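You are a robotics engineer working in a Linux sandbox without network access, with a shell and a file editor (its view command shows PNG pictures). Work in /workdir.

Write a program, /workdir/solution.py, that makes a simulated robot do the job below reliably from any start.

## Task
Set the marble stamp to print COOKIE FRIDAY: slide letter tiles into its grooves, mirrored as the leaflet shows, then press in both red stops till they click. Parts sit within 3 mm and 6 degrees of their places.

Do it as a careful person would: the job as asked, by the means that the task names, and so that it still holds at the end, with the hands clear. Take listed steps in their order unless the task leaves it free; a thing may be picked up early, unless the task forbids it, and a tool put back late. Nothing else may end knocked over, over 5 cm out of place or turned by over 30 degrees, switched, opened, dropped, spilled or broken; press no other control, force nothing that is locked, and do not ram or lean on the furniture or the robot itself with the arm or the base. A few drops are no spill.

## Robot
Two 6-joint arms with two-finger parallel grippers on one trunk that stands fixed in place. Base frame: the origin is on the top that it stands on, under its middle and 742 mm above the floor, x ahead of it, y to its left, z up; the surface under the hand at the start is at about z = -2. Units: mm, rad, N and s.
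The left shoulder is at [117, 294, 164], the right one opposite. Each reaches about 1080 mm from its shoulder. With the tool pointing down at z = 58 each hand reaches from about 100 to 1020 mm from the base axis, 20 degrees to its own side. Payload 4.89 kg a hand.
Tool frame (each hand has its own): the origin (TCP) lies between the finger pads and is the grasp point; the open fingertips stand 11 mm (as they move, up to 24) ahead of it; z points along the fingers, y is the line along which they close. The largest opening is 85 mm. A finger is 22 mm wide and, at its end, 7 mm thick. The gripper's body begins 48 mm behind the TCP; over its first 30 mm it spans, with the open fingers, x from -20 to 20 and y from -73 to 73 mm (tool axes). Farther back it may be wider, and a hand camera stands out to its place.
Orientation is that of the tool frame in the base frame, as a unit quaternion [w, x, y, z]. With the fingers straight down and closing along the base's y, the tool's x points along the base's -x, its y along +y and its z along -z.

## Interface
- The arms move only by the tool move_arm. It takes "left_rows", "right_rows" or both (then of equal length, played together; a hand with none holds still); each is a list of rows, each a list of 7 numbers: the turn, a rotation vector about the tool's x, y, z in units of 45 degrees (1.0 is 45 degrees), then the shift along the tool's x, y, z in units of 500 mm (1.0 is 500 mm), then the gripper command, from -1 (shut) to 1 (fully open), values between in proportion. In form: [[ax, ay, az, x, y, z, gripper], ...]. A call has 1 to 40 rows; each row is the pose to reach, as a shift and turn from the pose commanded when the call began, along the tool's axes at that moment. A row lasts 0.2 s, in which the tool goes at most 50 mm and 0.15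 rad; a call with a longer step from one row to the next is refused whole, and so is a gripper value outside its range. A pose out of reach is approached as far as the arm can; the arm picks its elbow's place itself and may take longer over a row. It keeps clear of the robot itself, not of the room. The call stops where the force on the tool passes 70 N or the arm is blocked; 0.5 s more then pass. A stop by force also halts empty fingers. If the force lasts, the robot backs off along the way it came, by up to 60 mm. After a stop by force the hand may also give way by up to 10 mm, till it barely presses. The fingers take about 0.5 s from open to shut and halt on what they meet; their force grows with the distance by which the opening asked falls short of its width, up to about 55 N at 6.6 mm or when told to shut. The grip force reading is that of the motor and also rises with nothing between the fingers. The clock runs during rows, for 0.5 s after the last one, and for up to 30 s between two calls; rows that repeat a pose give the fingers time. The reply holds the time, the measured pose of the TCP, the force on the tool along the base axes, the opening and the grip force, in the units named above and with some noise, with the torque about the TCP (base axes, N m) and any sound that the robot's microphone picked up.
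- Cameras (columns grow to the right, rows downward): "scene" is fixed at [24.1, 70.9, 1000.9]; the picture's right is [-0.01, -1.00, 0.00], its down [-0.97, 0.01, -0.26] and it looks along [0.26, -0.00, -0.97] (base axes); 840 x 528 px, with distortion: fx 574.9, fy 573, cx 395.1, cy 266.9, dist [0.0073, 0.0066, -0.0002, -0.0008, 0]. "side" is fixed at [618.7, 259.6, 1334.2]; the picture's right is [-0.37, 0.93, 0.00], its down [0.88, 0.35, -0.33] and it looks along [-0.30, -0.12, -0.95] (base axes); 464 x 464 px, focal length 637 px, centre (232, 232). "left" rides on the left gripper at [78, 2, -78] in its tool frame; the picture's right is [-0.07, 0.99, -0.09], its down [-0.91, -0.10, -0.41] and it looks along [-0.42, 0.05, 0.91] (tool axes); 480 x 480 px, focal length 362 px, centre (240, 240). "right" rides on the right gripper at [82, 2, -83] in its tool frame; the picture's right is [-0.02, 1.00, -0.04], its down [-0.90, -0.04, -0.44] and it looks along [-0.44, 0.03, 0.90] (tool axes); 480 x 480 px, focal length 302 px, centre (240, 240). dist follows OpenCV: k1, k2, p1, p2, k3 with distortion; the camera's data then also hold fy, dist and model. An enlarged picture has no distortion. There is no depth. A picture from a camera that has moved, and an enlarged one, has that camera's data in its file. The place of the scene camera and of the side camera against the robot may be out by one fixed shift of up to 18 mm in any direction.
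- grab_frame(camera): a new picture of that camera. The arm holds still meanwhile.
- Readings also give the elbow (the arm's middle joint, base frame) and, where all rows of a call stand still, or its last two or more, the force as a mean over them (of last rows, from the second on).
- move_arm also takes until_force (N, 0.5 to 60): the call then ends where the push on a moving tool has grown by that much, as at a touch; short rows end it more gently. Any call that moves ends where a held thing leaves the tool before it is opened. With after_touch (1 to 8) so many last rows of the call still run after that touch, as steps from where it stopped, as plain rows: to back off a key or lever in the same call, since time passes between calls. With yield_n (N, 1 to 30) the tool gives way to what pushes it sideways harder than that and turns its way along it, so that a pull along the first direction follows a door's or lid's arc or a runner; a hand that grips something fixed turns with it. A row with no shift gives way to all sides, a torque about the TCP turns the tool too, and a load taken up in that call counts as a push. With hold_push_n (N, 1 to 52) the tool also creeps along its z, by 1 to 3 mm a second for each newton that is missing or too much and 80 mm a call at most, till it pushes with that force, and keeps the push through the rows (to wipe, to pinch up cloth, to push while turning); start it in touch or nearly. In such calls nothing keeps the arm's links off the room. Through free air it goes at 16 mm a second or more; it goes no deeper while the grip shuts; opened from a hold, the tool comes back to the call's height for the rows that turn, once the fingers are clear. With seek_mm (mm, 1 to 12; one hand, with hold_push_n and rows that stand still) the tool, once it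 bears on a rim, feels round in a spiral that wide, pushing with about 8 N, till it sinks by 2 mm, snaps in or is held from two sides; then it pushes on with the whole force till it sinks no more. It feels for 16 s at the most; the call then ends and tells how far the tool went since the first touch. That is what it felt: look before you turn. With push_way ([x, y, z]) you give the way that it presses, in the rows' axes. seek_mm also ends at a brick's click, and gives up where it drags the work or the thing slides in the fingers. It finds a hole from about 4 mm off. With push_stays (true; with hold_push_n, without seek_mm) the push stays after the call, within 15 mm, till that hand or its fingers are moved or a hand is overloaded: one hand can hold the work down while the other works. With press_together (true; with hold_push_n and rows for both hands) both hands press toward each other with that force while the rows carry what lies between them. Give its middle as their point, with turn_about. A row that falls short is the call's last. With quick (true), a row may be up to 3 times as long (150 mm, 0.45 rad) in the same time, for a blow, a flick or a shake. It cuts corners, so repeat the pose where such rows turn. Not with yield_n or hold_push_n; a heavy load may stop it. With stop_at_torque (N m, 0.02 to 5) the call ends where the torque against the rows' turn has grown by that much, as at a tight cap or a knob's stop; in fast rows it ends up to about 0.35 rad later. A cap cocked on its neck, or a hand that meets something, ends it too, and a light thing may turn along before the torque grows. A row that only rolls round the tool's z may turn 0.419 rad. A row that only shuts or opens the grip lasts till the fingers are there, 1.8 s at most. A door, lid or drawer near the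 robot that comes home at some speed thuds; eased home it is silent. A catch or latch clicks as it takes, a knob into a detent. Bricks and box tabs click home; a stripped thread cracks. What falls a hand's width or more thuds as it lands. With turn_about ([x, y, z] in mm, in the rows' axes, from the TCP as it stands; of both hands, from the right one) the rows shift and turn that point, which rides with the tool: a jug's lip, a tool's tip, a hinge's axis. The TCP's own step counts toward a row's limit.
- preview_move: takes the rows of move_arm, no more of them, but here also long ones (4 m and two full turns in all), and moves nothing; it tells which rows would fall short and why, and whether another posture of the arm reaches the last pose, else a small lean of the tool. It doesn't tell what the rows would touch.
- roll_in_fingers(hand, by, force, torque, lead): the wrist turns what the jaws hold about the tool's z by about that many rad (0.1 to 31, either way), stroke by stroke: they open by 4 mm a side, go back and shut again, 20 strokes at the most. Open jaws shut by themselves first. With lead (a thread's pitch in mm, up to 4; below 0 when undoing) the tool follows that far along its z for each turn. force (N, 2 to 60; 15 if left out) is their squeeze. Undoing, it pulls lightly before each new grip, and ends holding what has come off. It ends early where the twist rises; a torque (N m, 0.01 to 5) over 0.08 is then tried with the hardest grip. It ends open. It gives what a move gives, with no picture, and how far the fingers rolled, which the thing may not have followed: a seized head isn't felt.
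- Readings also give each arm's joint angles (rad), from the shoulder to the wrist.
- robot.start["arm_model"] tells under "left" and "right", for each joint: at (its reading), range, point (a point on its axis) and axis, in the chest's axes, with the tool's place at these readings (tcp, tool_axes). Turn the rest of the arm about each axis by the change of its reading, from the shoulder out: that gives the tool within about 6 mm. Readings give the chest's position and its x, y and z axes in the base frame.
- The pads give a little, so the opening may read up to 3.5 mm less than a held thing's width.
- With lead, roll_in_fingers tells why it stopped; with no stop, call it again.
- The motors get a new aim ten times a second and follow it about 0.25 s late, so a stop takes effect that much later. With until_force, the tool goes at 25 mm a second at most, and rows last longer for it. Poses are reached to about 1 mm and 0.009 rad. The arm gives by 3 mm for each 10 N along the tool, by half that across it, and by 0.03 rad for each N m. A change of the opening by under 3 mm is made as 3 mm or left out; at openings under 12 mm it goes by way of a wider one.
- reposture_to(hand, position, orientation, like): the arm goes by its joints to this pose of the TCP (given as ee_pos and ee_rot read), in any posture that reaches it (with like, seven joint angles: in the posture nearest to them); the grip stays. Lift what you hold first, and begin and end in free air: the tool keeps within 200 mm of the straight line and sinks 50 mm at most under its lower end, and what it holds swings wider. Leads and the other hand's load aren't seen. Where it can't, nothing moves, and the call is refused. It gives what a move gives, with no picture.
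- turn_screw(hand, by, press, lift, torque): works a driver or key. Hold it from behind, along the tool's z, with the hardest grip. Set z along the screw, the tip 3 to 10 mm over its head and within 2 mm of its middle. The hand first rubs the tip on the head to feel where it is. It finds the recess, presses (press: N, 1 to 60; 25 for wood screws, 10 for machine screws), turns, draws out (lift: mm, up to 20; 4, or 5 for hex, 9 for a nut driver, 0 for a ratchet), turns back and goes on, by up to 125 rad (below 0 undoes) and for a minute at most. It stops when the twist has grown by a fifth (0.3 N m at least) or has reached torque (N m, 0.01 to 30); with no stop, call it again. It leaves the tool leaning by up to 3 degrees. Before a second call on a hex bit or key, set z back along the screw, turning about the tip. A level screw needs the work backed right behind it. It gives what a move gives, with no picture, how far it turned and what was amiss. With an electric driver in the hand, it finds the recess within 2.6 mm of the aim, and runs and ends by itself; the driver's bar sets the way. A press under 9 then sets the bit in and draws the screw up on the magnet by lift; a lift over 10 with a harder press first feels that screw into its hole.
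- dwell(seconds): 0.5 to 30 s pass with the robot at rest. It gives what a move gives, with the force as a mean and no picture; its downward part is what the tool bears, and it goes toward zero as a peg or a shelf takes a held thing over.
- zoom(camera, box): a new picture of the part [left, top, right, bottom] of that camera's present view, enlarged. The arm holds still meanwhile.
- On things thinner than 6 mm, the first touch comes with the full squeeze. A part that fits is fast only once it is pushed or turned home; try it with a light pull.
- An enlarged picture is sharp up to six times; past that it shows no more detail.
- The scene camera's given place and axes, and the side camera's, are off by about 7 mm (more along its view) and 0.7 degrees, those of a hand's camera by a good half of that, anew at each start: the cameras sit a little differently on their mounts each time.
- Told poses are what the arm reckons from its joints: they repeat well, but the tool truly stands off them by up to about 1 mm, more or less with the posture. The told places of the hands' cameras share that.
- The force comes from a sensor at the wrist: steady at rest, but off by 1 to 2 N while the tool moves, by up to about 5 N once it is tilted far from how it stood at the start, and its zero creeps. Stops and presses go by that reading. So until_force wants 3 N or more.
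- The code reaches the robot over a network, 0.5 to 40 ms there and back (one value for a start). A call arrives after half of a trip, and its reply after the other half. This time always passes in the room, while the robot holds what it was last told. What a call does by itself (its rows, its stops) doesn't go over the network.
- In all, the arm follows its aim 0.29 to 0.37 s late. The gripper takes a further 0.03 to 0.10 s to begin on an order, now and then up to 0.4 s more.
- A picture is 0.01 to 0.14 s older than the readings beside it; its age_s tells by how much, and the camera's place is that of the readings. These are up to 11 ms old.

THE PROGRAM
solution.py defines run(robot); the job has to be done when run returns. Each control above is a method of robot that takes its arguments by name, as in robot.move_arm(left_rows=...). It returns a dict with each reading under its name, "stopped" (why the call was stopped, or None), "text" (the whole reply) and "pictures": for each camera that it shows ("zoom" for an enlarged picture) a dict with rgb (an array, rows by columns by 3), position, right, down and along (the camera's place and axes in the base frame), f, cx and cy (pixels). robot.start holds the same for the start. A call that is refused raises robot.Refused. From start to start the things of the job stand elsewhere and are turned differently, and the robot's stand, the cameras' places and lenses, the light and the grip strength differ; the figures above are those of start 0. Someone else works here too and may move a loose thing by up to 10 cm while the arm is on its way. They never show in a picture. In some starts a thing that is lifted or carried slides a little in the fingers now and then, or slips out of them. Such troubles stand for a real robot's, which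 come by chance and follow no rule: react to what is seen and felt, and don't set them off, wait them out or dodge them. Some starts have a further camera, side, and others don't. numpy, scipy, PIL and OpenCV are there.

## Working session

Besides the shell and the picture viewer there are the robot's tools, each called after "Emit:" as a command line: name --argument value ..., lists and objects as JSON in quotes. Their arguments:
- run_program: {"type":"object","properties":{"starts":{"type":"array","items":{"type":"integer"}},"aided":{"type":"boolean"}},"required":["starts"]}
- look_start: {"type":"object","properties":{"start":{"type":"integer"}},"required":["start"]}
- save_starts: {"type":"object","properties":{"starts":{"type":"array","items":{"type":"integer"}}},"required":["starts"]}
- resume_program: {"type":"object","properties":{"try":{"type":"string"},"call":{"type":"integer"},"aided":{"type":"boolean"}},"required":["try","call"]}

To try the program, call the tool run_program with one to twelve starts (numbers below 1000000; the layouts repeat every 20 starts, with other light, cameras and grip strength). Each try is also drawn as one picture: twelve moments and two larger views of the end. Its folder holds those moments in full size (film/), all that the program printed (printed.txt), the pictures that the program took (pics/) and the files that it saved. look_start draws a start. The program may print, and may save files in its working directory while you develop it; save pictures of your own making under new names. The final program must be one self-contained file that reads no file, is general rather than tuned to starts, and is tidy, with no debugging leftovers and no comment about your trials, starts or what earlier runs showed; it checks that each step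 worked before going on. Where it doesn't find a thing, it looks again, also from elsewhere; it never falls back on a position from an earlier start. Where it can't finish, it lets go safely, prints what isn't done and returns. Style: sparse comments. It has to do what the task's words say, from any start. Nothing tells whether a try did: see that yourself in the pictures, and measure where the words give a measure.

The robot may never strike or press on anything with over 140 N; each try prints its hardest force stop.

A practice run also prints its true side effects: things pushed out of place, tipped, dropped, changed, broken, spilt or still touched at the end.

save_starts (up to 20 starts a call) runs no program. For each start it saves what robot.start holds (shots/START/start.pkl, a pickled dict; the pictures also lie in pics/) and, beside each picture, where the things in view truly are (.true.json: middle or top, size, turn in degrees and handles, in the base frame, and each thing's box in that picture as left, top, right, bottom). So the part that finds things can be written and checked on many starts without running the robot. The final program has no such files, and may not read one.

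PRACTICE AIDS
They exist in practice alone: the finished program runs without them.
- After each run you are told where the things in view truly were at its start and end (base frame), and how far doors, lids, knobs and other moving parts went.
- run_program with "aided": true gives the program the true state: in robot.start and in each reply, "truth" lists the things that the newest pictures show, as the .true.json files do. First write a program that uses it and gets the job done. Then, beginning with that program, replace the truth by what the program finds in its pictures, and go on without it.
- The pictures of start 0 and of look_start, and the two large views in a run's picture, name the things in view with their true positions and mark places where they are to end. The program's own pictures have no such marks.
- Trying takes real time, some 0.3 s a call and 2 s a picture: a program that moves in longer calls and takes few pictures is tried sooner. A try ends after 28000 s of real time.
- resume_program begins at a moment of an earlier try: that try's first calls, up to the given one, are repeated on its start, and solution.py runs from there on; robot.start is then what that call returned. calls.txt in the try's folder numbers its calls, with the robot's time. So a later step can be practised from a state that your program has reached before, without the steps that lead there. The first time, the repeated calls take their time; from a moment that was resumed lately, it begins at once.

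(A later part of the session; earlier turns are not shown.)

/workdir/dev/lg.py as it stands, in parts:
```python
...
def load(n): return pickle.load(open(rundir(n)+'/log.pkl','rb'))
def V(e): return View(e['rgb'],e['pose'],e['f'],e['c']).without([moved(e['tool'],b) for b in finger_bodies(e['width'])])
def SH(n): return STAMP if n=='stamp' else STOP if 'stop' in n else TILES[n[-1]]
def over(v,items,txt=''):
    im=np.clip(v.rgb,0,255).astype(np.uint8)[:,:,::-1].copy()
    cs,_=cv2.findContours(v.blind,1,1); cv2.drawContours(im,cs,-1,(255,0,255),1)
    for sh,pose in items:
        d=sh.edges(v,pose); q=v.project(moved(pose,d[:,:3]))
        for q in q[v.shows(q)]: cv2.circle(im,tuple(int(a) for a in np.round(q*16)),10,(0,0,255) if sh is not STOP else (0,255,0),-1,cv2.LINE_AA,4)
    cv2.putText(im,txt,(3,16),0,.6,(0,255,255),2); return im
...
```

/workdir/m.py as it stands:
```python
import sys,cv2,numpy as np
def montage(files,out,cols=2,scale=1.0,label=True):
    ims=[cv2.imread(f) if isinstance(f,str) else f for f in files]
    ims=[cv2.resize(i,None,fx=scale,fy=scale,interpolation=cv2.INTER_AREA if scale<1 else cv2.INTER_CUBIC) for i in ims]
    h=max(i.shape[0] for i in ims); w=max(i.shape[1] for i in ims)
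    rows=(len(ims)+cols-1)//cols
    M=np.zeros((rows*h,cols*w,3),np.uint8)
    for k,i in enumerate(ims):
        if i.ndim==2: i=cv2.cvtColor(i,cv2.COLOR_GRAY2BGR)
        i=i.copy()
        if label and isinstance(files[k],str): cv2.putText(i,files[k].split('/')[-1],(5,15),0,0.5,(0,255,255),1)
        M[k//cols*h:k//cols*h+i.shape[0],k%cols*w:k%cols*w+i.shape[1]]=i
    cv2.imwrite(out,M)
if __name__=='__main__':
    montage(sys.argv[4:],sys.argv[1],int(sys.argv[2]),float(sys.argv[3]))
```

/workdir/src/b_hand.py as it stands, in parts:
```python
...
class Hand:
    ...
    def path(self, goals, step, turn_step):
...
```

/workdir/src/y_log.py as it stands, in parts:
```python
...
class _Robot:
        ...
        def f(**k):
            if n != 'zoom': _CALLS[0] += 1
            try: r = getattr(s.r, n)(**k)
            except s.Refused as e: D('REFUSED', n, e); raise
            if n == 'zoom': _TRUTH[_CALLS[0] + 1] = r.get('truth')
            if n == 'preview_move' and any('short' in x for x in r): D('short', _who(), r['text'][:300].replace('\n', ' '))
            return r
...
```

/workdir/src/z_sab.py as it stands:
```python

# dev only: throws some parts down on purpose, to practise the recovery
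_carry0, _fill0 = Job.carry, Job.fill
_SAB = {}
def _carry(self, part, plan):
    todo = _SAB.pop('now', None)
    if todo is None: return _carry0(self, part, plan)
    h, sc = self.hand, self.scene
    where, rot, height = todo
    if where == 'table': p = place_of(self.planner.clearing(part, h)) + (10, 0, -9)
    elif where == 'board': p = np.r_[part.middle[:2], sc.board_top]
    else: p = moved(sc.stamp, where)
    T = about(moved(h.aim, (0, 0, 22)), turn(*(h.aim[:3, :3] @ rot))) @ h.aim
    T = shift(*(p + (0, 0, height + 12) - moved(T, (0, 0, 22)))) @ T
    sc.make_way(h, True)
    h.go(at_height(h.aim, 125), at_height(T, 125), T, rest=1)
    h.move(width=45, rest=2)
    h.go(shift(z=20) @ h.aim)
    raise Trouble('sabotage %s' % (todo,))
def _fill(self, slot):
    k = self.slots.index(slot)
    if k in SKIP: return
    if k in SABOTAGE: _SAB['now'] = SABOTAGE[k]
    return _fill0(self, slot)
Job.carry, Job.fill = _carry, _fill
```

View /workdir/v/a.png

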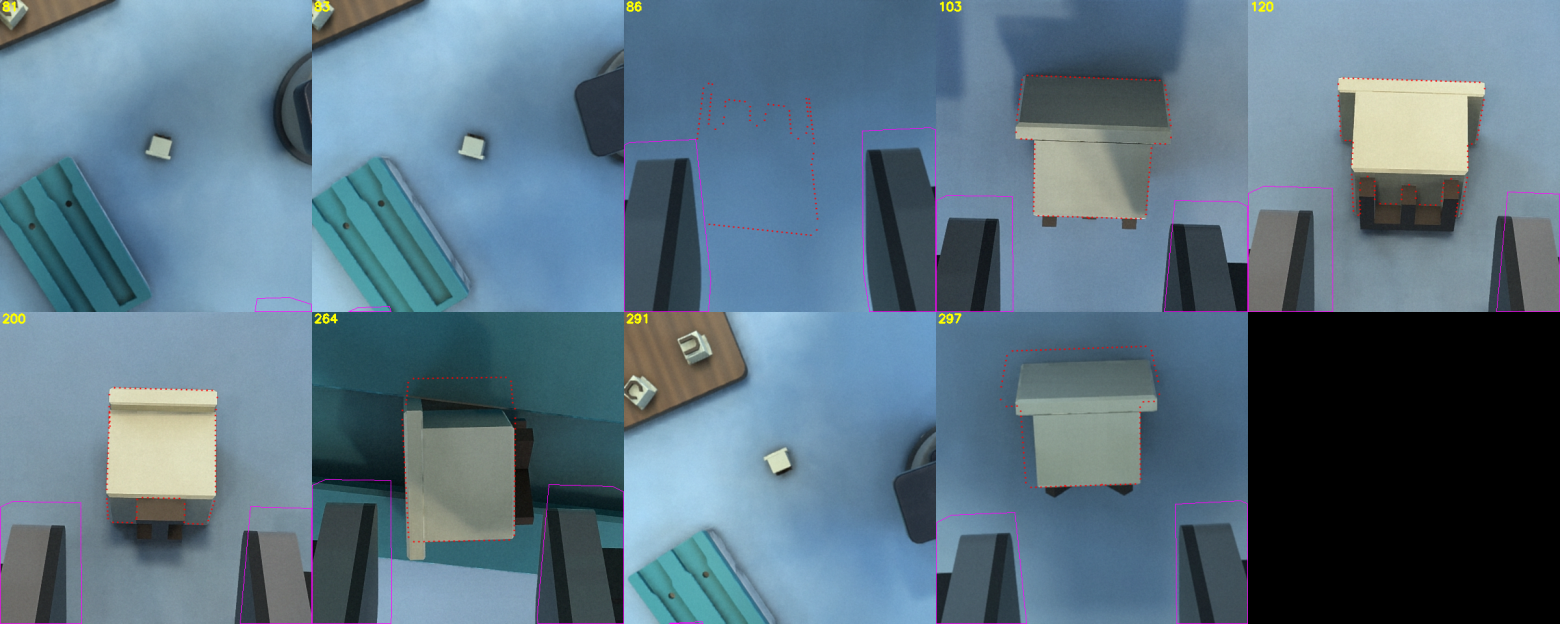

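```bash
cd /workdir && grep -A400 "=== fill red" runs/016_start14/trace.txt | grep -E "plan|TROUBLE|note|short|exam confirm" | grep -v "0.00 *$" | grep -v tile | cut -c1-170 | head -24;  OMP_NUM_THREADS=1 python3 - <<'E'
import sys; sys.argv=['x']; sys.path.insert(0,'dev')
from lg import *
L=load('16/14'); ims=[]
for e in [e for e in L if e['call']>260 and ('confirm' in e['who'] or 'survey' in e['who'])][3:13]:
    print(e['call'],[(t['centre'],t['tilt']) for t in e['truth'] if 'stop' in t['name']],end='')
    ims.append(over(V(e),[(SH(f['name']),f['pose']) for f in e['fits']] if 'confirm' in e['who'] else [],str(e['call'])))
montage(ims,'v/a.png',5,.6)
E
```

```text
[283] exam confirm<take red stop 0.97 [ 311.01 -281.2     4.48] yaw -15.80 s 0.9595 lean [0. 0.]
[286] TROUBLE fold<make_way the left hand did not get there (stopped in row 11 (left hand): the arm was blocked; the commanded pose is now the measured one)
[301] note [ 311. -280.   15.] 0.93 red stop [ 311.5 -280.    14.3] 0.0 True
[314] note [ 140. -108.   15.] 0.88 red stop [ 139.9 -108.7    3.2] 0.0 True
[316] TROUBLE fold<make_way the left hand did not get there (stopped in row 11 (left hand): the arm was blocked (forearm on something outside); the commanded pose is now 
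[341] note [ 140. -108.   15.] 0.71 red stop [ 139.8 -108.5    7.4] 0.0 True
[356] note [ 123. -116.   15.] 0.83 red stop [ 121.3 -116.     1.4] 90.0 True
[359] exam confirm<take red stop 0.81 [ 129.73 -113.64   -0.73] yaw -165.00 s 0.9595 lean [ 25.4 -86.3]
[370] note [ 141. -112.   15.] 0.90 red stop [ 138.9 -109.9    1.1] 90.0 True
[372] TROUBLE fold<make_way the left hand did not get there (stopped in row 11 (left hand): the arm was blocked; the commanded pose is now the measured one)
[397] note [ 140. -110.   15.] 0.77 red stop [ 140.  -110.5    0.5] 90.0 True
[412] note [ 138. -111.   15.] 0.88 red stop [ 136.9 -109.4    0.9] 90.0 True
[414] TROUBLE fold<make_way the left hand did not get there (stopped in row 11 (left hand): the arm was blocked (forearm on something outside); the commanded pose is now 
[439] note [ 136. -108.   15.] 0.73 red stop [ 135.1 -110.7   -0.7] 40.0 True
[454] note [ 145. -109.   15.] 0.90 red stop [ 143.2 -107.2   -2.9] 90.0 True
[456] TROUBLE fold<make_way the left hand did not get there (stopped in row 11 (left hand): the arm was blocked; the commanded pose is now the measured one)
[481] note [ 143. -107.   15.] 0.76 red stop [ 143.8 -107.2    2.5] 90.0 True
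[496] note [ 143. -112.   15.] 0.90 red stop [ 141.9 -110.4    0.7] 90.0 True
[498] TROUBLE fold<make_way the left hand did not get there (stopped in row 11 (left hand): the arm was blocked; the commanded pose is now the measured one)
[523] note [ 141. -110.   15.] 0.76 red stop [ 142.  -110.     3.7] 90.0 True
[523] TROUBLE fill<_fill the red stop would not go in
301 [([312.0, -281.0, 12.0], 0), ([201.0, 232.0, 12.0], 0)]312 [([140.0, -109.0, 4.0], 0), ([201.0, 232.0, 12.0], 0)]314 [([140.0, -109.0, 4.0], 0), ([201.0, 232.0, 12.0], 0)]328 [([140.0, -109.0, 4.0], 0), ([201.0, 232.0, 12.0], 0)]330 [([140.0, -109.0, 4.0], 0), ([201.0, 232.0, 12.0], 0)]333 [([140.0, -109.0, 4.0], 0), ([201.0, 232.0, 12.0], 0)]335 [([140.0, -109.0, 4.0], 0), ([201.0, 232.0, 12.0], 0)]339 [([140.0, -109.0, 4.0], 0), ([201.0, 232.0, 12.0], 0)]341 [([140.0, -109.0, 4.0], 0), ([201.0, 232.0, 12.0], 0)]354 [([124.0, -115.0, 0.0], 90), ([201.0, 232.0, 12.0], 0)]
```

View /workdir/v/a.png

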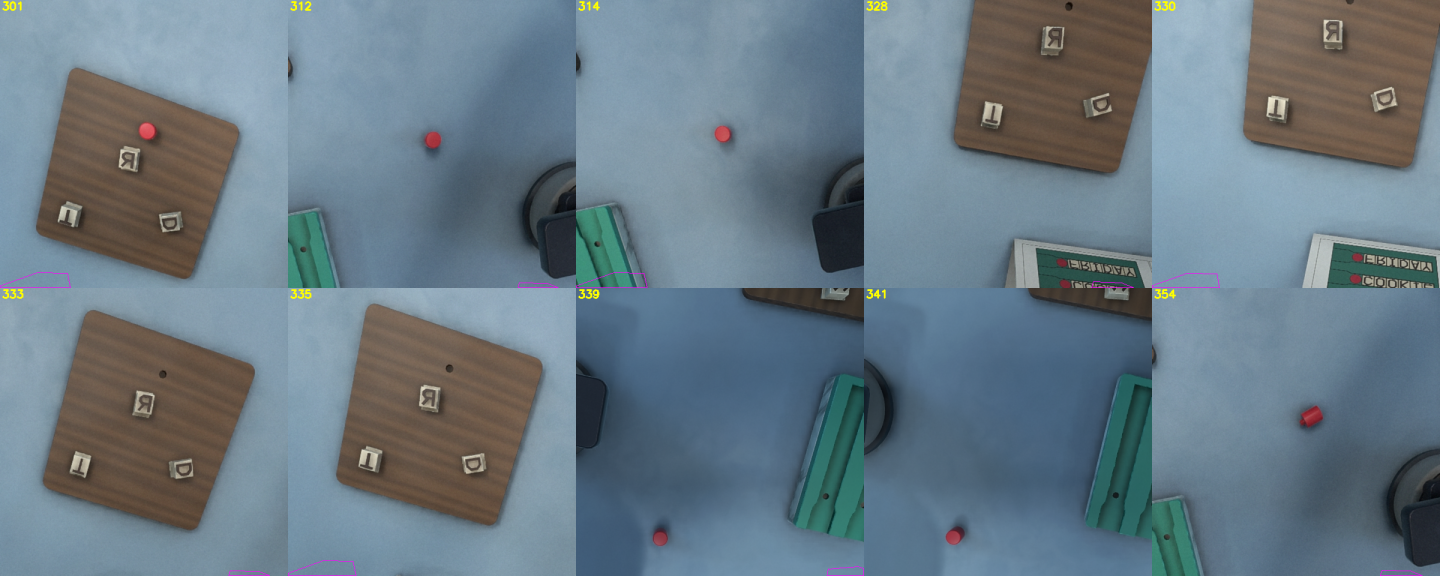

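```bash
cd /workdir && ls && cat build.sh && wc -l src/*.py && cat src/a_vision.py
```

```text
build.sh
dev
m.py
pics
runs
shots
solution.py
src
src_v1
start0
v
#!/bin/bash
cd /workdir; cat src/[a-m]_*.py src/y_log.py > solution.py
if [ -n "$1" ]; then cat src/z_sab.py >> solution.py; echo "$1" >> solution.py; fi
python3 -c "import solution"
  526 src/a_vision.py
  176 src/b_hand.py
  273 src/c_scene.py
  425 src/d_job.py
   54 src/y_log.py
   25 src/z_sab.py
 1479 total
"""Sets the marble stamp to print COOKIE FRIDAY.

Poses are 4x4 matrices in mm. A thing's pose also holds its scale, so its
measures are written at their nominal size.
"""
from dataclasses import dataclass
from itertools import product

import cv2
import numpy as np
from numpy.linalg import inv, norm
from scipy.spatial.transform import Rotation

WORDS = ('COOKIE', 'FRIDAY')

# Stamp: origin in the middle of its top, x toward the mouths of the grooves.
STAMP_X, STAMP_Y, STAMP_HEIGHT = 80.0, 45.95, 38.0
GROOVE_Y, GROOVE_END, GROOVE_DEPTH = 21.35, -72.6, 6.0
HOLE_X, HOLE_RADIUS, ENTRY_X = 41.56, 3.55, 68.0
BOARD_HEIGHT = 14.2

# Tiles and stops: origin in the middle of the foot; seated, they have the stamp's axes.
PITCH, STOP_HEIGHT = 17.4, 19.0
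MIDDLE = np.array([0, 0, 10.0])
GLYPHS = {
    'A': [[(2, 7.8), (-2, 7.8), (-6.55, -7.15), (-4.1, -7.8), (-2.9, -3.75), (2.9, -3.75),
           (4.1, -7.8), (6.55, -7.15)], [(0, 5.2), (2.05, -1.45), (-2.05, -1.45)]],
    'C': [[(6.35, 4.9), (3, 7.85), (-3.05, 7.85), (-6.75, 4.5), (-4.95, 2.9), (-1.95, 5.6),
           (1.95, 5.6), (3.75, 3.95), (3.75, -3.95), (1.95, -5.6), (-1.95, -5.6), (-4.95, -2.9),
           (-6.75, -4.5), (-3.05, -7.85), (3, -7.85), (6.35, -4.9)]],
    'D': [[(6.35, 7.85), (-1.75, 7.85), (-6.35, 3.8), (-6.35, -3.8), (-1.75, -7.85), (6.35, -7.85)],
          [(3.75, 5.6), (3.75, -5.6), (-0.7, -5.6), (-3.75, -2.85), (-3.75, 2.85), (-0.7, 5.6)]],
    'E': [[(6.35, 7.85), (-6.35, 7.85), (-6.35, 5.6), (3.75, 5.6), (3.75, 1.12), (-3.8, 1.12),
           (-3.8, -1.12), (3.75, -1.12), (3.75, -5.6), (-6.35, -5.6), (-6.35, -7.85), (6.35, -7.85)]],
    'F': [[(6.35, 7.85), (-6.35, 7.85), (-6.35, 5.6), (3.75, 5.6), (3.75, 1.12), (-3.8, 1.12),
           (-3.8, -1.12), (3.75, -1.12), (3.75, -7.85), (6.35, -7.85)]],
    'I': [[(3.8, 7.85), (-3.8, 7.85), (-3.8, 5.6), (-1.3, 5.6), (-1.3, -5.6), (-3.8, -5.6),
           (-3.8, -7.85), (3.8, -7.85), (3.8, -5.6), (1.3, -5.6), (1.3, 5.6), (3.8, 5.6)]],
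    'K': [[(6.35, 7.85), (3.75, 7.85), (3.75, 1.7), (-4.65, 8), (-6.35, 6.3), (1.8, 0),
           (-6.35, -6.3), (-4.65, -8), (3.75, -1.7), (3.75, -7.85), (6.35, -7.85)]],
    'L': [[(6.35, 7.85), (3.75, 7.85), (3.75, -5.6), (-6.35, -5.6), (-6.35, -7.85), (6.35, -7.85)]],
    'O': [[(6.35, 4.9), (3, 7.85), (-3, 7.85), (-6.35, 4.9), (-6.35, -4.9), (-3, -7.85),
           (3, -7.85), (6.35, -4.9)],
          [(3.75, 3.95), (3.75, -3.95), (1.95, -5.6), (-1.95, -5.6), (-3.75, -3.95),
           (-3.75, 3.95), (-1.95, 5.6), (1.95, 5.6)]],
    'R': [[(6.35, 7.85), (-3.05, 7.85), (-6.35, 4.9), (-6.35, 1.3), (-2.8, -1.65), (-6.25, -6.85),
           (-4.05, -8.05), (0.3, -1.65), (3.75, -1.65), (3.75, -7.85), (6.35, -7.85)],
          [(3.75, 5.6), (3.75, 0.6), (-1.95, 0.6), (-3.75, 2.2), (-3.75, 3.95), (-1.95, 5.6)]],
    'T': [[(6.35, 7.85), (-6.35, 7.85), (-6.35, 5.6), (-1.3, 5.6), (-1.3, -7.85), (1.3, -7.85),
           (1.3, 5.6), (6.35, 5.6)]],
    'U': [[(6.35, 7.85), (3.75, 7.85), (3.75, -3.95), (1.95, -5.6), (-1.95, -5.6), (-3.75, -3.95),
           (-3.75, 7.85), (-6.35, 7.85), (-6.35, -4.9), (-3, -7.85), (3, -7.85), (6.35, -4.9)]],
    'Y': [[(6.45, 6.65), (4.4, 7.95), (0, 2.2), (-4.4, 7.95), (-6.45, 6.65), (-1.3, -0.45),
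           (-1.3, -7.85), (1.3, -7.85), (1.3, -0.45)]],
}

FINGERTIP = 24.1
WRIST = (0, 0, -242)
DOWN = np.diag([-1.0, 1.0, -1.0, 1.0])


class Trouble(Exception):
    """A step did not work."""


# ---------------------------------------------------------------- geometry

def shift(x=0.0, y=0.0, z=0.0):
    pose = np.eye(4)
    pose[:3, 3] = x, y, z
    return pose


def turn(x=0.0, y=0.0, z=0.0):
    pose = np.eye(4)
    pose[:3, :3] = cv2.Rodrigues(np.array([x, y, z], float))[0]
    return pose


def grow(factor):
    return np.diag([factor, factor, factor, 1.0])


def nudge(change):
    return shift(*change[:3]) @ turn(*change[3:6])


def change_of(pose):
    return np.r_[pose[:3, 3], Rotation.from_matrix(rigid(pose)[:3, :3]).as_rotvec()]


def scale_of(pose):
    return norm(pose[:3, 0])


def rigid(pose):
    return pose @ grow(1 / scale_of(pose))


def place_of(pose):
    return pose[:3, 3].copy()


def lean_of(pose, axis=(0, 0, 1)):
    """The shortest turn that takes the given axis to the pose's z."""
    z = unit(pose[:3, 2])
    return unit(np.cross(axis, z)) * np.arccos(np.clip(z @ axis, -1, 1))


def is_upright(pose):
    return norm(lean_of(pose)) < 0.15 and pose[2, 2] > 0


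def heading(pose):
    return np.arctan2(pose[1, 0], pose[0, 0])


def about(point, change):
    return shift(*point) @ change @ shift(*-point)


def at_height(pose, z):
    return shift(z=z - pose[2, 3]) @ pose


def placed(pose, place):
    return shift(*(place - place_of(pose))) @ pose


def angle_between(pose, other):
    return norm(change_of(inv(pose) @ other)[3:])


def moved(pose, points):
    return np.asarray(points, float) @ pose[:3, :3].T + pose[:3, 3]


def unit(vectors):
    return vectors / np.maximum(norm(vectors, axis=-1, keepdims=True), 1e-12)


def wrap(angle):
    return (angle + np.pi) % (2 * np.pi) - np.pi


def rectangle(x, y):
    return [(x, -y), (x, y), (-x, y), (-x, -y)]


def circle(radius, corners):
    angles = np.arange(corners) * 2 * np.pi / corners
    return radius * np.column_stack([np.cos(angles), np.sin(angles)])


def dotted(lines, spacing, sight=(0, 0, 1)):
    """Points along the lines, evenly spaced as seen along sight, each with its line's direction."""
    dots = []
    for a, b in np.array(lines, float):
        count = max(1, int(norm(np.cross(b - a, sight)) / spacing) - 1)
        dots += [np.r_[a + (b - a) * (k + 1) / (count + 1), unit(b - a)] for k in range(count)]
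    return np.array(dots)


def rim_of(corners, spacing):
    return np.vstack([corners, dotted(list(zip(corners, np.roll(corners, 1, 0))), spacing)[:, :3]])


# ---------------------------------------------------------------- pictures

class View:
    """A picture with its camera; blind marks the pixels in which something is in the way."""

    def __init__(self, rgb, pose, focal, centre, blind=None):
        self.rgb = np.asarray(rgb, np.float32)
        self.pose, self.inverse, self.eye = pose, inv(pose), place_of(pose)
        self.focal, self.centre = focal, np.array(centre, float)
        self.blind = np.zeros(self.rgb.shape[:2], np.uint8) if blind is None else blind

    def project(self, points):
        local = moved(self.inverse, points)
        return self.centre + self.focal * local[..., :2] / np.maximum(local[..., 2:], 1)

    def meet(self, pixel, z):
        ray = self.pose[:3, :3] @ np.r_[(pixel - self.centre) / self.focal, 1]
        return self.eye + ray * (z - self.eye[2]) / min(ray[2], -0.05)

    def pixels_per_mm(self, point):
        return self.focal / max(moved(self.inverse, point)[2], 20)

    def shows(self, pixels):
        pixels = np.round(pixels).astype(int)
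        inside = np.clip(pixels, 4, np.array(self.blind.shape[::-1]) - 5)
        return (inside == pixels).all(-1) & (self.blind[inside[..., 1], inside[..., 0]] == 0)

    def without(self, bodies):
        blind = self.blind.copy()
        for corners in bodies:
            cv2.fillConvexPoly(blind, cv2.convexHull(self.project(corners).astype(np.int32)), 1)
        return View(self.rgb, self.pose, self.focal, self.centre, blind)

    def crop(self, point, half, pixels_per_mm):
        gain = pixels_per_mm / self.pixels_per_mm(point)
        side = int(2 * half * pixels_per_mm)
        offset = (side - 1) / 2 - gain * self.project(point)
        warp = np.column_stack([gain * np.eye(2), offset])
        rgb = cv2.GaussianBlur(self.rgb, (0, 0), 0.35 / gain) if gain < 0.8 else self.rgb
        rgb = cv2.warpAffine(rgb, warp, (side, side), flags=cv2.INTER_CUBIC,
                             borderMode=cv2.BORDER_REPLICATE)
        blind = cv2.warpAffine(self.blind, warp, (side, side), flags=cv2.INTER_NEAREST, borderValue=1)
        return View(rgb, self.pose, gain * self.focal, gain * self.centre + offset, blind)


def paleness(rgb):
    red = rgb[..., 0]
    return np.minimum(rgb.min(2), np.maximum(2 * red - rgb.max(2), 0.4 * red))


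def redness(rgb):
    rest = rgb[..., 1:].max(2)
    return 300 * np.clip((rgb[..., 0] - rest) / (rgb[..., 0] + rest + 20), 0.15, 0.45)


def contrasts(rgb, blur, angles):
    """How fast the colour changes along each of the directions."""
    rgb = cv2.GaussianBlur(rgb, (0, 0), blur)
    across, down = cv2.Sobel(rgb, -1, 1, 0) / 8, cv2.Sobel(rgb, -1, 0, 1) / 8
    return [norm(across * float(np.cos(a)) + down * float(np.sin(a)), axis=2) for a in angles]


# ---------------------------------------------------------------- shapes

class Prism:
    def __init__(self, rings, low, high, dark=False):
        self.low, self.high, self.dark = low, high, dark
        self.corners = np.vstack(rings).astype(float)
        self.rings = np.split(np.arange(len(self.corners)), np.cumsum([len(r) for r in rings])[:-1])
        self.next = np.concatenate([np.roll(ring, -1) for ring in self.rings])
        self.normals = unit(self.corners[self.next] - self.corners)[:, ::-1] * [1, -1]
        self.points = np.array([[(*corner, z) for corner in self.corners] for z in (low, high)])

    def facing(self, eye):
        walls = ((eye[:2] - self.corners) * self.normals).sum(1) > 0
        return walls, (eye[2] < self.low, eye[2] > self.high)

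    def outline(self, eye):
        walls, caps = self.facing(eye)
        lines = [self.points[:, j] for j in self.next[walls != walls[self.next]]]
        for level, cap in zip(self.points, caps):
            lines += [level[[i, self.next[i]]] for i in np.flatnonzero(walls != cap)]
        return lines


class Shape:
    """A tile or a stop, as a stack of prisms; tumbles are the other ways in which it can lie."""

    def __init__(self, name, prisms, tone, symmetry, tumbles):
        self.name, self.prisms, self.tone = name, prisms, tone
        self.symmetry, self.tumbles = symmetry, tumbles
        self.points = np.vstack([prism.points.reshape(-1, 3) for prism in prisms])
        self.skin = np.vstack([self.points, *[rim_of(level, 2) for p in prisms[:2] for level in p.points]])

    def draw(self, view, pose, ground=0.0, dark=0.0, side=1.0, top=1.0):
        picture = np.full(view.blind.shape, ground, np.float32)
        eye, up = moved(inv(pose), view.eye), unit(pose[2, :3])
        for prism in sorted(self.prisms, key=lambda p: -max(p.low - eye[2], eye[2] - p.high)):
            pixels = np.round(16 * view.project(moved(pose, prism.points))).astype(np.int32)
            walls, caps = prism.facing(eye)
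            quads = np.stack([pixels[0], pixels[0, prism.next], pixels[1, prism.next], pixels[1]], 1)
            faces = [([quad], rise) for quad, rise in zip(quads[walls], prism.normals[walls] @ up[:2])]
            faces += [([pixels[k, ring] for ring in prism.rings], (2 * k - 1) * up[2])
                      for k in (0, 1) if caps[k]]
            for rings, rise in faces:
                shade = dark if prism.dark else side + (top - side) * max(rise, 0)
                cv2.fillPoly(picture, rings, float(shade), shift=4)
        return picture

    def edges(self, view, pose):
        eye = moved(inv(pose), view.eye)
        dots = dotted([line for prism in self.prisms for line in prism.outline(eye)], 0.8, unit(eye))
        fine = view.crop(moved(pose, MIDDLE), 24, 12)
        bright = self.draw(fine, pose)
        pixels, normals = project_edges(fine, pose, dots)
        one, other = (np.clip(np.round(pixels + way * normals).astype(int), 0, len(bright) - 1)
                      for way in (-2, 2))
        return dots[bright[one[:, 1], one[:, 0]] != bright[other[:, 1], other[:, 0]]]

    def bulk(self, pose, margin=1.2):
        return moved(pose, MIDDLE + margin * (self.points - MIDDLE))


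TILES = {letter: Shape(f'tile {letter}',
                       [Prism([rectangle(8.7, 12.2)], 0.2, 2.6), Prism([rectangle(8.65, 9.25)], 2.6, 17.2),
                        Prism(rings, 17.2, 20.8, dark=True)], paleness, 2 if letter in 'IO' else 1,
                       [turn(y=np.pi / 2), turn(x=1.77), turn(x=np.pi)])
         for letter, rings in GLYPHS.items()}
STOP = Shape('red stop', [Prism([circle(2.75, 8)], -4.7, 0), Prism([circle(8.4, 36)], 0, 18.4)],
             redness, 12, [turn(y=np.pi / 2), turn(y=0.69)])


class StampShape:
    def __init__(self):
        wall = [(STAMP_X, 12.7), (55.8, 12.7), (50.6, 10.2), (GROOVE_END - 0.25, 10.2)]
        wall = [(x, -y) for x, y in wall] + wall[::-1]
        x, y = STAMP_X, STAMP_Y
        outside = [[(5 - x, -y, 0), (x - 5, -y, 0)], [(x - 5, y, 0), (5 - x, y, 0)],
                   [(-x, y - 5, 0), (-x, 5 - y, 0)], [(x, -7, 0), (x, 7, 0)]]
        grooves, holes = [], []
        for y in (-GROOVE_Y, GROOVE_Y):
            rim = [(a, y + b, 0) for a, b in wall]
            hole = [(HOLE_X + a, y + b, -GROOVE_DEPTH) for a, b in circle(HOLE_RADIUS, 8)]
            grooves += zip(rim, rim[1:])
            holes += zip(hole, hole[1:] + hole[:1])
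            outside.append([(x, y - 10, -GROOVE_DEPTH), (x, y + 10, -GROOVE_DEPTH)])
        self.rims = dotted(outside + grooves, 1.5)
        self.holes = dotted(holes, 0.45)
        self.pattern = np.zeros((116, 184, 2), np.float32)
        for dot in dotted(outside + grooves + holes, 0.25):
            self.pattern[int(round(dot[1] + 58)), int(round(dot[0] + 92))] = abs(dot[4]), abs(dot[3])
        self.pattern = cv2.GaussianBlur(self.pattern, (0, 0), 1.6)

    def edges(self, view, pose):
        # A rim is crisp only where the wall under it is turned away from the camera.
        rims = self.rims
        facing = np.cross(unit(moved(inv(pose), view.eye) - rims[:, :3]), rims[:, 3:])[:, 2]
        slanted = abs(rims[:, 3] * rims[:, 4]) > 0.1
        return np.vstack([rims[(facing < 0) | (facing > 0.5) | slanted], self.holes])

    def guesses(self, view, middle, half):
        """Poses at which the picture, laid flat at the middle's height, has the stamp's edges."""
        steps = np.arange(-half, half + 1.0)
        grid = np.dstack([*np.meshgrid(steps, steps), np.zeros((len(steps),) * 2)])
        patterns = [(s, cv2.resize(self.pattern, None, fx=s, fy=s)) for s in (0.93, 0.98, 1.03, 1.08)]
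        found = []
        for yaw in np.radians(np.arange(0, 180, 3)):
            plane = shift(*middle) @ turn(z=yaw)
            pixels = view.project(moved(plane, grid)).astype(np.float32)
            flat = cv2.remap(view.rgb, pixels, None, cv2.INTER_LINEAR, borderMode=cv2.BORDER_REPLICATE)
            lines = np.dstack(contrasts(flat, 1.0, (0, np.pi / 2)))
            lines = lines / (norm(lines, axis=2, keepdims=True) + 2) * view.shows(pixels)[..., None]
            for scale, pattern in patterns:
                scores = cv2.matchTemplate(lines, pattern - pattern.mean(), cv2.TM_CCORR) / scale ** 2
                _, score, _, corner = cv2.minMaxLoc(scores)
                x, y = np.array(corner) + np.array(pattern.shape[1::-1]) / 2 - half
                found.append((score, plane @ shift(x, y) @ grow(scale)))
        poses = []
        for _, pose in sorted(found, key=lambda item: -item[0]):
            if all(norm(place_of(pose) - place_of(other)) > 15 for other in poses):
                poses.append(pose)
        return poses[:3]


STAMP = StampShape()


# ---------------------------------------------------------------- fitting

EDGE_NOISE = 0.3


def project_edges(view, pose, dots):
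    pixels = view.project(moved(pose, dots[:, :3]))
    along = unit(view.project(moved(pose, dots[:, :3] + 0.1 * dots[:, 3:])) - pixels)
    return pixels, along[:, ::-1] * [-1, 1]


def best_offset(view, pixels, normals, slack):
    maps = [np.pad(np.sqrt(m) * (view.blind == 0), slack)
            for m in contrasts(view.rgb, 2.0, np.arange(8) * np.pi / 8)]
    ways = np.round(np.arctan2(normals[:, 1], normals[:, 0]) * 8 / np.pi).astype(int) % 8
    total = np.zeros((2 * slack + 1,) * 2)
    for (u, v), way in zip(np.round(pixels).astype(int), ways):
        total += maps[way][v:v + 2 * slack + 1, u:u + 2 * slack + 1]
    return np.array(cv2.minMaxLoc(total)[3]) - slack


class Match:
    """The edges of a picture that lie nearest to those of a shape."""

    def __init__(self, view, shape, pose, reach, slack=0):
        self.view, self.gain = view, view.pixels_per_mm(place_of(pose))
        dots = shape.edges(view, pose)
        dots = dots[view.shows(project_edges(view, pose, dots)[0])]
        self.dots, self.sought = dots, len(dots)
        if not self.sought:
            return
        pixels, normals = project_edges(view, pose, dots)
        if slack:
            pixels = pixels + best_offset(view, pixels, normals, int(slack * self.gain))
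        reach = max(3, int(reach * self.gain))
        steps = np.arange(-reach - 2, reach + 3)
        across = pixels[:, None] + steps[:, None] * normals[:, None]
        along = (normals[:, ::-1] * [-1, 1])[:, None]
        smooth = cv2.GaussianBlur(view.rgb, (0, 0), 0.8)
        colours = sum(cv2.remap(smooth, (across + k * along).astype(np.float32), None, cv2.INTER_LINEAR,
                                borderMode=cv2.BORDER_REPLICATE) for k in range(-2, 3)) / 5
        slopes = norm(colours[:, 2:] - colours[:, :-2], axis=2)
        before, here, after, steps = slopes[:, :-2], slopes[:, 1:-1], slopes[:, 2:], steps[2:-2]
        peaks = here * (here >= before) * (here >= after)
        best = np.arange(len(dots)), (peaks * np.exp(-0.5 * (steps / reach) ** 2)).argmax(1)
        fraction = 0.5 * (before - after)[best] / np.minimum((before - 2 * here + after)[best], -1e-6)
        clear = peaks[best] > 3
        self.dots, self.normals = dots[clear], normals[clear]
        self.found = (pixels + (steps[best[1]] + fraction)[:, None] * normals)[clear]

    def errors(self, pose):
        misses = self.view.project(moved(pose, self.dots[:, :3])) - self.found
        return (misses * self.normals).sum(1) / self.gain

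    def support(self, pose):
        return (abs(self.errors(pose)) < max(0.3, 0.8 / self.gain)).sum() / self.sought


def solve(errors, values, spread, softness):
    """One robust least-squares step; spread tells how far from zero each value may lie."""
    basis = np.diag(np.array(spread, float))[np.flatnonzero(spread)]
    misses = errors(values)
    slopes = np.column_stack([(errors(values + 1e-3 * b) - misses) / 1e-3 for b in basis])
    prior = basis @ values / (basis ** 2).sum(1)
    step = np.zeros(len(basis))
    for _ in range(8):
        weighted = slopes.T / (1 + ((misses + slopes @ step) / softness) ** 2) / EDGE_NOISE ** 2
        step = -np.linalg.solve(weighted @ slopes + np.eye(len(basis)), weighted @ misses + prior)
    return values + step @ basis


def varied(pose, values):
    return pose @ nudge(values) @ grow(1 + values[6])


def fit(view, shape, pose, spread, reaches=(1.5, 1.0, 0.6), slack=0):
    """Lays the shape's edges on those of the picture; gives the pose and the share that agrees."""
    values = np.zeros(7)
    for reach in reaches:
        match = Match(view, shape, varied(pose, values), reach, slack)
        if len(match.dots) < 12:
            return pose, 0.0
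        values = solve(lambda v: match.errors(varied(pose, v)), values, spread, reach / 4)
        slack = 0
    return varied(pose, values), match.support(varied(pose, values))


def spot(view, options, slack, pixels_per_mm=2.0):
    """Of the (shape, pose) options at one place, the likeliest: its score, shape and shifted pose."""
    shape, pose = options[0]
    middle = moved(pose, MIDDLE)
    tone = shape.tone(view.crop(middle, 17 + slack, pixels_per_mm).rgb)
    frame = view.crop(middle, 17, 3 * pixels_per_mm)
    core = shape.tone(view.crop(middle, 12, pixels_per_mm).rgb)
    dark, top = np.percentile(core, (4, 96))
    ground = np.median([tone[0], tone[-1], tone[:, 0], tone[:, -1]])
    side = top if shape is STOP else 0.65 * top
    best = None
    for shape, pose in options:
        drawn = cv2.resize(shape.draw(frame, pose, ground, dark, side, top), None, fx=1 / 3, fy=1 / 3,
                           interpolation=cv2.INTER_AREA)
        scores = cv2.matchTemplate(tone, cv2.GaussianBlur(drawn, (0, 0), 0.6), cv2.TM_CCOEFF_NORMED)
        _, score, _, corner = cv2.minMaxLoc(scores)
        if best is None or score > best[0]:
            best = score, shape, pose, np.array(corner) - (len(scores) - 1) / 2
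    score, shape, pose, offset = best
    there = frame.meet(frame.project(middle) + 3 * offset, middle[2])
    return score * (top > ground + 10), shape, shift(*(there - middle)) @ pose


def read_letter(view, pose):
    """The letter on an upright tile, the pose that goes with it and how well it matches."""
    view = view.crop(moved(pose, (0, 0, 18)), 16, 8)
    face = np.zeros(view.blind.shape, np.uint8)
    corners = view.project(moved(pose, [(x, y, 17.2) for x, y in rectangle(8.3, 8.3)]))
    face = cv2.fillConvexPoly(face, np.round(corners).astype(np.int32), 1) > 0
    seen = np.sqrt(np.maximum(view.rgb.mean(2)[face], 0))
    best = None
    for shape, quarter in product(TILES.values(), range(4)):
        turned = pose @ turn(z=quarter * np.pi / 2)
        drawn = cv2.GaussianBlur(shape.draw(view, turned, ground=1.0), (0, 0), 2.0)[face]
        score = unit(drawn - drawn.mean()) @ unit(seen - seen.mean())
        if quarter < 4 // shape.symmetry and (best is None or score > best[0]):
            best = score, shape, turned
    return best


def examine(view, shape, pose, slack, height_spread=0.0):
    """Settles the rough pose of a resting part; gives a score, what it is and its pose."""
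    middle = moved(pose, MIDDLE)
    twists = np.radians([0] if shape is STOP and is_upright(pose) else [0, -5, 5, -10, 10])
    score, _, pose = spot(view, [(shape, about(middle, turn(z=a)) @ pose) for a in twists], slack)
    close = view.crop(moved(pose, MIDDLE), 22, np.clip(view.pixels_per_mm(middle), 4, 10))
    up = abs(unit(pose[2, :3]))
    spread = np.r_[np.where(up > 0.7, height_spread, 2), 0.1 * up, 0]
    pose, support = fit(close, shape, pose, spread, (1.2, 1.0, 0.6), 1.5)
    if shape is not STOP and is_upright(pose):
        reading = read_letter(view, pose)
        # Shadows dim a reading; that does not overrule edges which agree closely.
        score, shape, pose = reading if reading[0] > 0.7 or support < 0.88 else (0.7, shape, pose)
    return score * min(1.0, 0.5 + support), shape, pose


def blobs(view, tone, middle, half):
    """Places of small things that stand out in the given tone, the clearest first."""
    view = view.crop(middle, half + 20, 1.0)
    lumps = cv2.morphologyEx(tone(view.rgb), cv2.MORPH_TOPHAT,
                             cv2.getStructuringElement(cv2.MORPH_ELLIPSE, (33, 33)))
    lumps = cv2.GaussianBlur(lumps * (view.blind == 0), (0, 0), 7)
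    rows, columns = np.nonzero((lumps == cv2.dilate(lumps, np.ones((15, 15)))) & (lumps > 12))
    order = np.argsort(-lumps[rows, columns])
    places = [view.meet(np.array([columns[i], rows[i]]), middle[2]) for i in order]
    return [place for place in places if norm(place - middle) < half][:20]


def brown_squares(view, middle):
    """The corners of each board in a picture from above."""
    rgb = cv2.GaussianBlur(view.rgb, (0, 0), 2)
    brown = ((rgb[..., 0] > 1.12 * rgb[..., 1:].max(2) + 3) & (view.blind == 0)).astype(np.uint8)
    brown = cv2.morphologyEx(brown, cv2.MORPH_CLOSE, np.ones((15, 15)))
    for outline in cv2.findContours(brown, cv2.RETR_EXTERNAL, cv2.CHAIN_APPROX_SIMPLE)[0]:
        box = cv2.minAreaRect(outline)
        sides = np.array(box[1]) / view.pixels_per_mm(middle)
        if 100 < sides.min() and sides.max() < 280:
            yield np.array([view.meet(corner, middle[2]) for corner in cv2.boxPoints(box)])


def crossing(rays):
    """The point nearest to the rays, each given by two of its points."""
    planes = [np.eye(3) - np.outer(unit(b - a), unit(b - a)) for a, b in rays]
    return np.linalg.solve(sum(planes), sum(plane @ a for plane, (a, _) in zip(planes, rays)))
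```

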